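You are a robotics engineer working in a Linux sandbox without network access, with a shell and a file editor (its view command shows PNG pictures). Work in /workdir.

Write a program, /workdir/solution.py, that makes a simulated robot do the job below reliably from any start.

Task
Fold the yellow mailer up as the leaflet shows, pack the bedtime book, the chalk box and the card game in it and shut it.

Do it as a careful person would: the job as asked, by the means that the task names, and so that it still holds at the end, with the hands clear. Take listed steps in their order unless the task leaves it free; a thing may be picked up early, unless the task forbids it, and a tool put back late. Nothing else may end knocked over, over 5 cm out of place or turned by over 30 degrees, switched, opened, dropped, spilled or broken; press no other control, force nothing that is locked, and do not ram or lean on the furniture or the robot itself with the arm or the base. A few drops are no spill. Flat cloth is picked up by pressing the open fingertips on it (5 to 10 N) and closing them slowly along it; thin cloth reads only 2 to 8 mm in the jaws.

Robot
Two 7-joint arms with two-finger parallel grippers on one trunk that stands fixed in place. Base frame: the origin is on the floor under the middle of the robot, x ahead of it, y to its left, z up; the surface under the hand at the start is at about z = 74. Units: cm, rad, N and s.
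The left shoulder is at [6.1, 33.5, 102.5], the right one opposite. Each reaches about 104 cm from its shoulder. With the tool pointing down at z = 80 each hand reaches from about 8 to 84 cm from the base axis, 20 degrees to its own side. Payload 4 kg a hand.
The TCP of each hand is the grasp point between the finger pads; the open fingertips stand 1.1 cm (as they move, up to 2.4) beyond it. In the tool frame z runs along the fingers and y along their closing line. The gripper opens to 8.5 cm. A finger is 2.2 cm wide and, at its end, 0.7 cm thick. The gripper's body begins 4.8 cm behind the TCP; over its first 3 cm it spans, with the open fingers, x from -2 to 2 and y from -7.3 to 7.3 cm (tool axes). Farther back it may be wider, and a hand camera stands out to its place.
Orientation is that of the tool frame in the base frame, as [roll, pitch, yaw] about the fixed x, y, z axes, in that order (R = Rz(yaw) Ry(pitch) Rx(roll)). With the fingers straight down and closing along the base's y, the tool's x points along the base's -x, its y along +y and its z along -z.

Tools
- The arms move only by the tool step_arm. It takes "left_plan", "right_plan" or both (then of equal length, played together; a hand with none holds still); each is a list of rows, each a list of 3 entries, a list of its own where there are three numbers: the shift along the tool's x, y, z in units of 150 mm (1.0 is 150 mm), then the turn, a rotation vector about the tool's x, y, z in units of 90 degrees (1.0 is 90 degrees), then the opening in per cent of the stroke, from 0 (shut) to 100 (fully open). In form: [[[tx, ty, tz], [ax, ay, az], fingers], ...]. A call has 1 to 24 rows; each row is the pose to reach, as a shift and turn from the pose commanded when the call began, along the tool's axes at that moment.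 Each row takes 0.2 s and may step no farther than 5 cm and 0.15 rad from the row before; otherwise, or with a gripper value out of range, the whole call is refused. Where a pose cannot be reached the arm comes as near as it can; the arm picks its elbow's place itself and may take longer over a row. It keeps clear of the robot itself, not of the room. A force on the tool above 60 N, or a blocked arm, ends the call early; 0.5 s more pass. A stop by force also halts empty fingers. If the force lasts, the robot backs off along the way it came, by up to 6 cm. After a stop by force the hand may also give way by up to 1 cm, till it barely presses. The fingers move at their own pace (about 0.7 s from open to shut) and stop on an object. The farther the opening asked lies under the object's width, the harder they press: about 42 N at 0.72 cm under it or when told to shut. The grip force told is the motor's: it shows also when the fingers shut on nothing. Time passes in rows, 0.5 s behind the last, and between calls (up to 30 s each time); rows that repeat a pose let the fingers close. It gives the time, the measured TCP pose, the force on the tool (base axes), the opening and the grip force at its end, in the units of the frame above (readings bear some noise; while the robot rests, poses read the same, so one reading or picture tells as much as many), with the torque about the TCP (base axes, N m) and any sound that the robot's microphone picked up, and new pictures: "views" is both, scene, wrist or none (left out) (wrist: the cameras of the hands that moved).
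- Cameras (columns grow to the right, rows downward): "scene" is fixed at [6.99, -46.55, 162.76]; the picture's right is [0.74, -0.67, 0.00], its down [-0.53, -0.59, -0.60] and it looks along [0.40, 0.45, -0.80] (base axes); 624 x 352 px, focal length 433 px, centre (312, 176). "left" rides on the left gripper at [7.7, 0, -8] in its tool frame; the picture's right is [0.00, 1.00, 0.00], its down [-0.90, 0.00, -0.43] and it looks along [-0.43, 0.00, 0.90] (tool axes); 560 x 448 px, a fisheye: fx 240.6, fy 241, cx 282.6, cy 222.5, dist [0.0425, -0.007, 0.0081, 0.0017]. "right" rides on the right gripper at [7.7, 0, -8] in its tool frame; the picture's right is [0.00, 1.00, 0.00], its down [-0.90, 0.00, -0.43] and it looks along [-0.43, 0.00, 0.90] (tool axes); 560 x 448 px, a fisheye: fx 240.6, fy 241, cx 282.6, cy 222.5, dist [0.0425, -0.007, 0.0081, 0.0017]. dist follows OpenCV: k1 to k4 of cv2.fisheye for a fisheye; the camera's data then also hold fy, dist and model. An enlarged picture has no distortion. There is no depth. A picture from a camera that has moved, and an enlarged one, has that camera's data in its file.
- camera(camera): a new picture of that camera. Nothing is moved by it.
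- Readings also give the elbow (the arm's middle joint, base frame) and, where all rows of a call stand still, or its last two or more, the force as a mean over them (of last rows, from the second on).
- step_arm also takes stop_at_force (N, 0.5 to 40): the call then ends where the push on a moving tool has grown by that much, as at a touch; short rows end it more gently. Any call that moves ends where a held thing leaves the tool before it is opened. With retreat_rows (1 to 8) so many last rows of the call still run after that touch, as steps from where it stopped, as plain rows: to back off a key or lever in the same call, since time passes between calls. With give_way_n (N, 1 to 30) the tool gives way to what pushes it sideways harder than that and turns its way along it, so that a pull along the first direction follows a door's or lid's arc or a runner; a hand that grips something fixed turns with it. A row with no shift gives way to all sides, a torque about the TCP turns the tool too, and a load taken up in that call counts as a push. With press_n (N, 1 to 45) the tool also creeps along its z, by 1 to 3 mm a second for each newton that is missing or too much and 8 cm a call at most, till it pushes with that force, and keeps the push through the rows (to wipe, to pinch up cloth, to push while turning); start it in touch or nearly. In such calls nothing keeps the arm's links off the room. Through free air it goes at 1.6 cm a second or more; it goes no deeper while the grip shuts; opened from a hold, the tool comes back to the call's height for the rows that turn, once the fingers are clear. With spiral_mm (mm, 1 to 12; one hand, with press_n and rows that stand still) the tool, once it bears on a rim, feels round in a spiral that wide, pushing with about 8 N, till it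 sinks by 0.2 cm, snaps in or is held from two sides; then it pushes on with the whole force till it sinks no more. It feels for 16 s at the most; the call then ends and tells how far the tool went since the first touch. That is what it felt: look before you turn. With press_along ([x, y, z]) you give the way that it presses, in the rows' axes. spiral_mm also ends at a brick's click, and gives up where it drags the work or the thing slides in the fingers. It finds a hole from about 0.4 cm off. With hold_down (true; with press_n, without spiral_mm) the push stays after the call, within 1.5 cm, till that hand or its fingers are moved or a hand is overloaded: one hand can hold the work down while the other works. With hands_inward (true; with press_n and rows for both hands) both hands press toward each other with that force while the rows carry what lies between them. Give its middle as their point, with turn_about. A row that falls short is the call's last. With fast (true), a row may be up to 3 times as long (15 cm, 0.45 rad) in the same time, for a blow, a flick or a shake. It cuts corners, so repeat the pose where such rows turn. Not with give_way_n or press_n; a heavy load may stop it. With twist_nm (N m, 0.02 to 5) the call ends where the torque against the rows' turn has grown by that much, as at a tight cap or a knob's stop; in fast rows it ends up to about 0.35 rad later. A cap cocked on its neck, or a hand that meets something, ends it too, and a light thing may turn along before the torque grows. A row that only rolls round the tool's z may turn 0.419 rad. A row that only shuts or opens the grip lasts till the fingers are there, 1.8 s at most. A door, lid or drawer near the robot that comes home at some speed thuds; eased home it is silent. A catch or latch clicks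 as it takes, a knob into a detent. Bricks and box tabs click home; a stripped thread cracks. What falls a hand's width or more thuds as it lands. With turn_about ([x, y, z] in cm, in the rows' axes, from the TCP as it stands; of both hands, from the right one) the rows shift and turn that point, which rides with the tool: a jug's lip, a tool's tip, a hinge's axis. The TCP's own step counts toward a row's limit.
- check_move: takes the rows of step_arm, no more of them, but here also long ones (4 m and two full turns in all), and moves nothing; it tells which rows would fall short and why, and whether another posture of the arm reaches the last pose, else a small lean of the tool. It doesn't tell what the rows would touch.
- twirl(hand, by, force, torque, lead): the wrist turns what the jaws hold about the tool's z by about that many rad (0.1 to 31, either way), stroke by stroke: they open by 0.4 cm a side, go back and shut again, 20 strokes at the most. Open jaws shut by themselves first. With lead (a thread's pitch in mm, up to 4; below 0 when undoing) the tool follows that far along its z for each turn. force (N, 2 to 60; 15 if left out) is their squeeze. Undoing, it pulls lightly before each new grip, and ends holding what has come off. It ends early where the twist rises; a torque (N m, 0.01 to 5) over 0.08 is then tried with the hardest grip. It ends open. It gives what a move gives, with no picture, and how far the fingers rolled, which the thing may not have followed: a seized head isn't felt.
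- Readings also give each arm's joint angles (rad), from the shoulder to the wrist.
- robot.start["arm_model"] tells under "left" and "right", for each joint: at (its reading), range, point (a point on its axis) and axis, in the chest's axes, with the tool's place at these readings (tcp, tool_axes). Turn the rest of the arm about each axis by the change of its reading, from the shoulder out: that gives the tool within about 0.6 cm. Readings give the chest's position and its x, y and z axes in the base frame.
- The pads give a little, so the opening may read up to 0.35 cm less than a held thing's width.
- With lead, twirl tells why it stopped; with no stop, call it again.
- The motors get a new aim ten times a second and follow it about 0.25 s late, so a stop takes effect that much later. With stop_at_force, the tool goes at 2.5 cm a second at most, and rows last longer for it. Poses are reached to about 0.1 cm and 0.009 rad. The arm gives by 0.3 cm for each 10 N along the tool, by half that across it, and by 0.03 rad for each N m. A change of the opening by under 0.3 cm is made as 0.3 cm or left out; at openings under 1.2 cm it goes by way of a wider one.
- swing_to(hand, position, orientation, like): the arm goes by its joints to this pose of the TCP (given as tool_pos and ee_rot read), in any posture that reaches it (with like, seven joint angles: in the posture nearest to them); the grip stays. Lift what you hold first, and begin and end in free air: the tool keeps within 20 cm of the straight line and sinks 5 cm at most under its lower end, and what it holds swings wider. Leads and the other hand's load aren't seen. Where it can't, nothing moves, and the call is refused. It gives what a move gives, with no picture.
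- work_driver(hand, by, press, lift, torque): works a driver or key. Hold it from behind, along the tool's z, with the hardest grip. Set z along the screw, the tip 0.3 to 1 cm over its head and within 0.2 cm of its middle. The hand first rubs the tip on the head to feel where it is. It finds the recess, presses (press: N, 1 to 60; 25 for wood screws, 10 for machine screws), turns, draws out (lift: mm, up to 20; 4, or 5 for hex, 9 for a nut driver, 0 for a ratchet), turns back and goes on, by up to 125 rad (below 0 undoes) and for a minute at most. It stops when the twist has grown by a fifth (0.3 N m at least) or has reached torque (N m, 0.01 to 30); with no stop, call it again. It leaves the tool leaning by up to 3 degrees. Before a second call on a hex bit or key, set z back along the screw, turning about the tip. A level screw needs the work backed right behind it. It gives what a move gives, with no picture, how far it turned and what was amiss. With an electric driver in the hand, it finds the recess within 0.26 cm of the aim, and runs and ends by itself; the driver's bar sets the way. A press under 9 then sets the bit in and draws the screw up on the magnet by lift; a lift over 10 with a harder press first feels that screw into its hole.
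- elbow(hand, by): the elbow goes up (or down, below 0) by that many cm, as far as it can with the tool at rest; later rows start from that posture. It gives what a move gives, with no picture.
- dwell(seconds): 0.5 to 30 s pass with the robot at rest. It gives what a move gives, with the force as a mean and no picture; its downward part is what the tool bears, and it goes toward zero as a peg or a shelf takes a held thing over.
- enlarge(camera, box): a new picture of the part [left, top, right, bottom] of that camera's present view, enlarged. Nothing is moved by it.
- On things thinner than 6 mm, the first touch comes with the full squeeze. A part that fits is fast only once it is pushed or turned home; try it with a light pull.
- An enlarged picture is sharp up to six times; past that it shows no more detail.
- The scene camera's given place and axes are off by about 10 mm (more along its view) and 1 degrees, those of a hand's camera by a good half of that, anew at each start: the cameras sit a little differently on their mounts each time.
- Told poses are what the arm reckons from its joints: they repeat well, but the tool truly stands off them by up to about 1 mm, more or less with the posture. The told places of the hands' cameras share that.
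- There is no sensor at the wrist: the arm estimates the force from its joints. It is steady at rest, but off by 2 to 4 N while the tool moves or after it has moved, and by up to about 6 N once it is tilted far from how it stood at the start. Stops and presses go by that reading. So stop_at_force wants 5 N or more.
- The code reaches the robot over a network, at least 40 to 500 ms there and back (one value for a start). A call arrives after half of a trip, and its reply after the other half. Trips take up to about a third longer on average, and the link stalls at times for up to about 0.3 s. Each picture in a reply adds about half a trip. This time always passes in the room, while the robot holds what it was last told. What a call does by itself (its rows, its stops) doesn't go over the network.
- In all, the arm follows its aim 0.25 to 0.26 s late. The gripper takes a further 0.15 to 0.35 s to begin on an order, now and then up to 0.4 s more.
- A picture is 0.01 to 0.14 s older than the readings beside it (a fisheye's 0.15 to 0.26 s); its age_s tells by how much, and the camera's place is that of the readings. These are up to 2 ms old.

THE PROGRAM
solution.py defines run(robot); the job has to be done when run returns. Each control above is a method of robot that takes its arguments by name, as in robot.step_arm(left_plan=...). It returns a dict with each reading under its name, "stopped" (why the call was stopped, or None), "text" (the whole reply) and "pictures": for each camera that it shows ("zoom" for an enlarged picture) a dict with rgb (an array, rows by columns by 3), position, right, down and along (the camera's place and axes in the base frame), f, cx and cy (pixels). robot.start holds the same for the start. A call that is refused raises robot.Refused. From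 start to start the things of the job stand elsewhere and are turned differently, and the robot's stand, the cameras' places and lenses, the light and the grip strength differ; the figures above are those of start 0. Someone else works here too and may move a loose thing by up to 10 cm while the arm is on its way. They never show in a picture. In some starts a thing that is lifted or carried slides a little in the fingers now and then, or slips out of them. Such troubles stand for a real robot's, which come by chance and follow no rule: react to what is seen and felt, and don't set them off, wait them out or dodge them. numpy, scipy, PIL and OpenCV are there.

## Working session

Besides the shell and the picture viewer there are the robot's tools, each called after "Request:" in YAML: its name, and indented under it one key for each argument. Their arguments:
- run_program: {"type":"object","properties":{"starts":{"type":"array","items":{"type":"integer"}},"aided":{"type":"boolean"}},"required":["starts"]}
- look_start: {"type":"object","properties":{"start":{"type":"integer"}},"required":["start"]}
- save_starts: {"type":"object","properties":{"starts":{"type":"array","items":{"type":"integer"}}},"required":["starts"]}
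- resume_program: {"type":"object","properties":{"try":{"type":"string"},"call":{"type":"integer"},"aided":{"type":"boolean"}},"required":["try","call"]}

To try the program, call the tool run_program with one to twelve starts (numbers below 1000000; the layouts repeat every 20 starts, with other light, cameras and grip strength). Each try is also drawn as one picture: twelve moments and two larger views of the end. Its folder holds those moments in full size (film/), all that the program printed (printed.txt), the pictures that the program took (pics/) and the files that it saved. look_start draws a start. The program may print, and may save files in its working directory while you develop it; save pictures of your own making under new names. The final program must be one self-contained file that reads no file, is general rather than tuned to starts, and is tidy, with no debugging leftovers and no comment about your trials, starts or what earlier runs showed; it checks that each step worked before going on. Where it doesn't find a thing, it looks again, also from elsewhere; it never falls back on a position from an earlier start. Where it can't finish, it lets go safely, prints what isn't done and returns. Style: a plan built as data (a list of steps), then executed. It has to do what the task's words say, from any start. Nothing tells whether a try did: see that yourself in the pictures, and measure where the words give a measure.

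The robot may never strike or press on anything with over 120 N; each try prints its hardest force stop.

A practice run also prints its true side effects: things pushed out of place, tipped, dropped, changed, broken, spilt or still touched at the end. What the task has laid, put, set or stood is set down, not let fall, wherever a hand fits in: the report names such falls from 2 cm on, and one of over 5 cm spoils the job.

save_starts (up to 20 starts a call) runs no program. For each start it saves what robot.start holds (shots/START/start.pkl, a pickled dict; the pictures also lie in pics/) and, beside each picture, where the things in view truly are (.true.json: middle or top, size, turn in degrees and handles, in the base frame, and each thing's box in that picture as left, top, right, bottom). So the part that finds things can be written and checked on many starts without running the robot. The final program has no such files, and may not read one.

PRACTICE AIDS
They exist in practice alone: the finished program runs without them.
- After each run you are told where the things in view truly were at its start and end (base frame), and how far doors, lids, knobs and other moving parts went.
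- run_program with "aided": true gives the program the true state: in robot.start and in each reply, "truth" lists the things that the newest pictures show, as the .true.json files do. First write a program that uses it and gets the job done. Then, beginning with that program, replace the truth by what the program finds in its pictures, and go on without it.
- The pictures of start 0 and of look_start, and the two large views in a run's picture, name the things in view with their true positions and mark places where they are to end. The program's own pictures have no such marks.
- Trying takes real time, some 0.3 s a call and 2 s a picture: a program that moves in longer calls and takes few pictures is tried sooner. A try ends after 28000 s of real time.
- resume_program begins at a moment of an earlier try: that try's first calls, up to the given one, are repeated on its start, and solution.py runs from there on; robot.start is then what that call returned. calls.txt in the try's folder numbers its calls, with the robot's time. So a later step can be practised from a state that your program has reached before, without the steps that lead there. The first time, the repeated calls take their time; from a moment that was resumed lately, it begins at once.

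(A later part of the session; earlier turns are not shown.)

View /tmp/mont062.png

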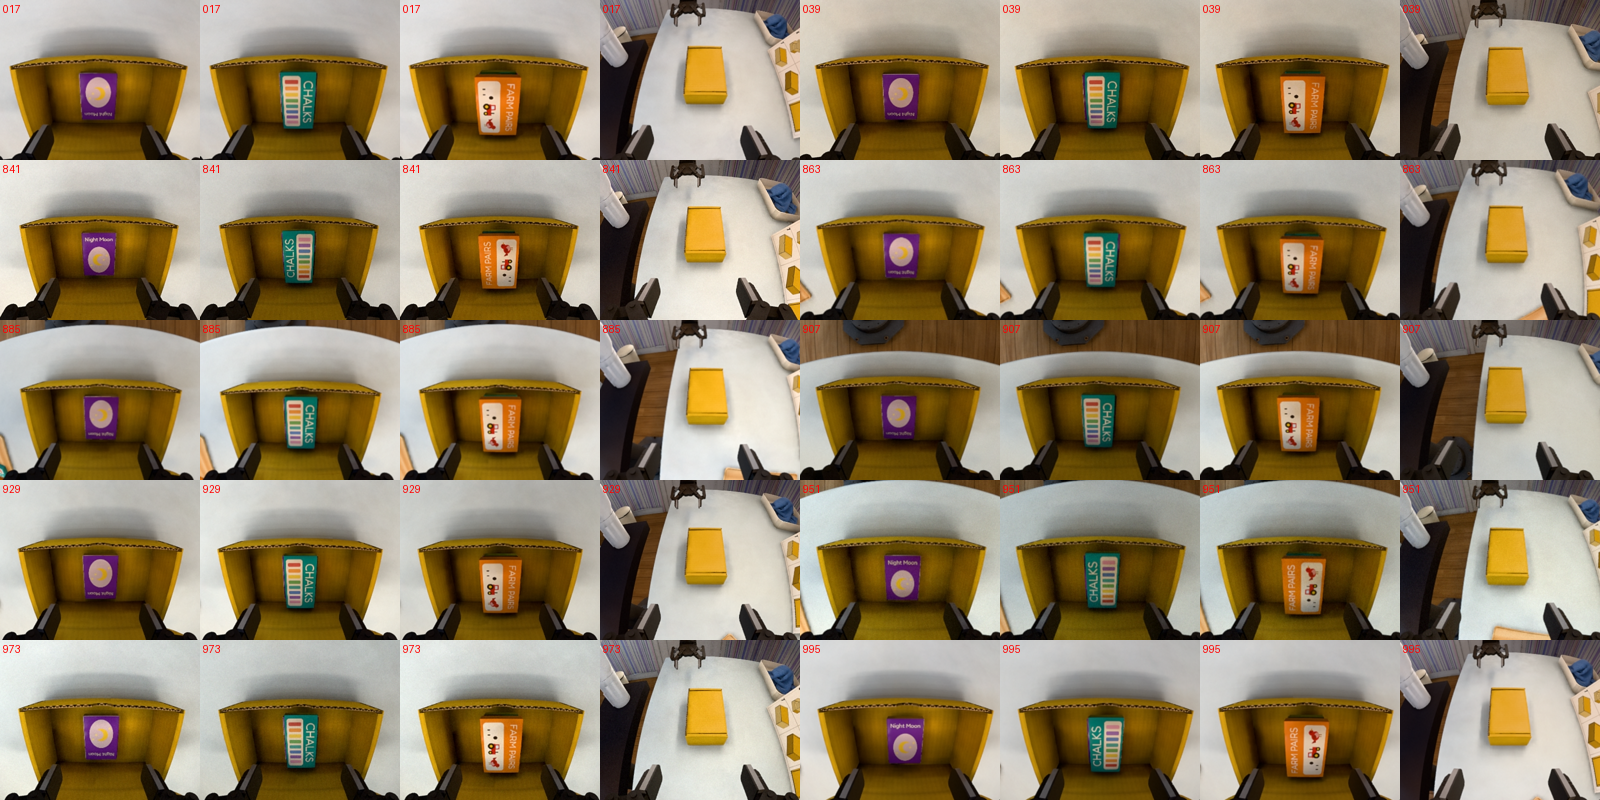

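View /tmp/slip907.png

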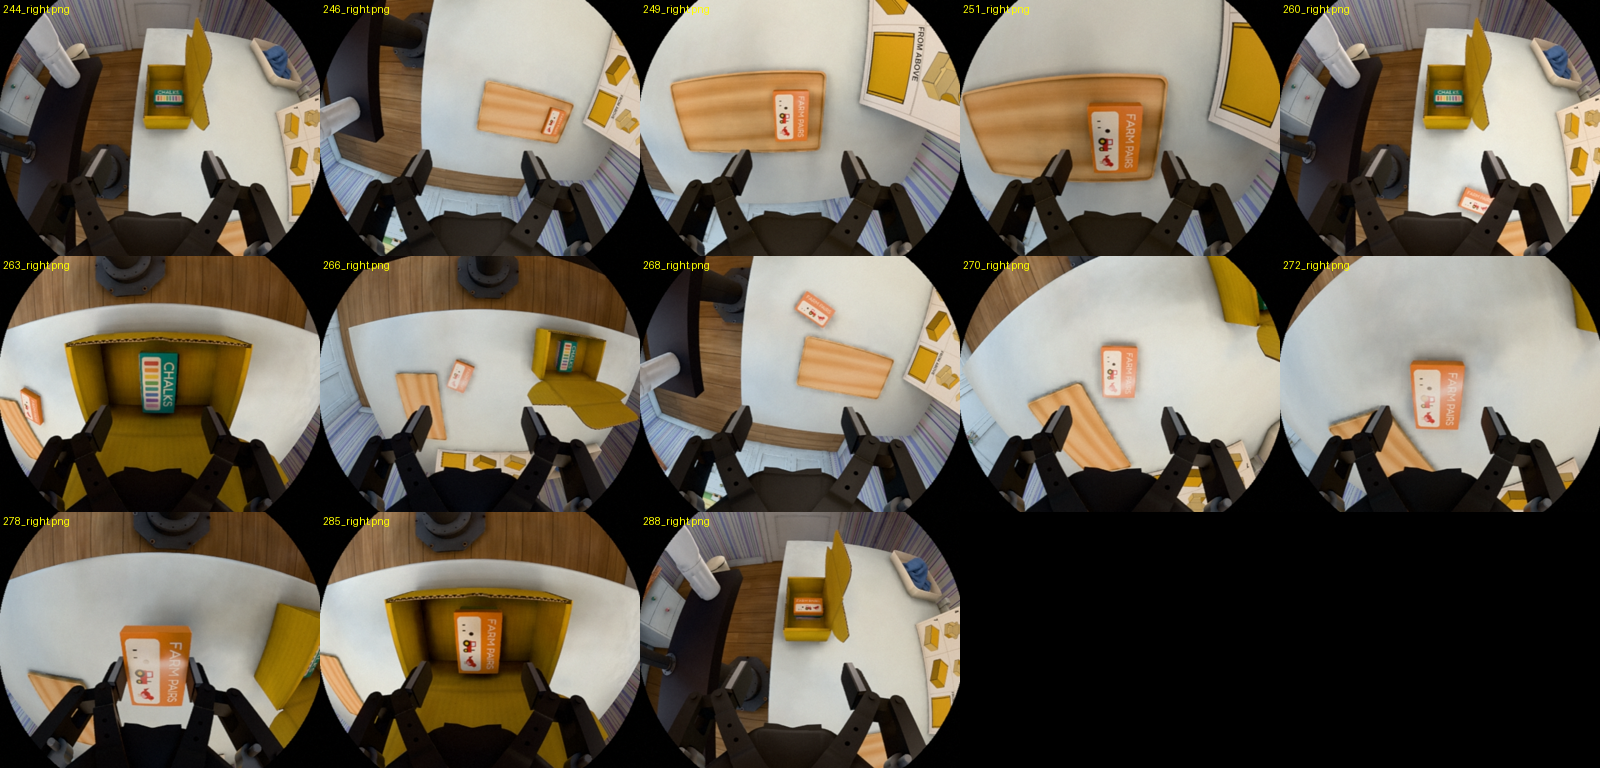

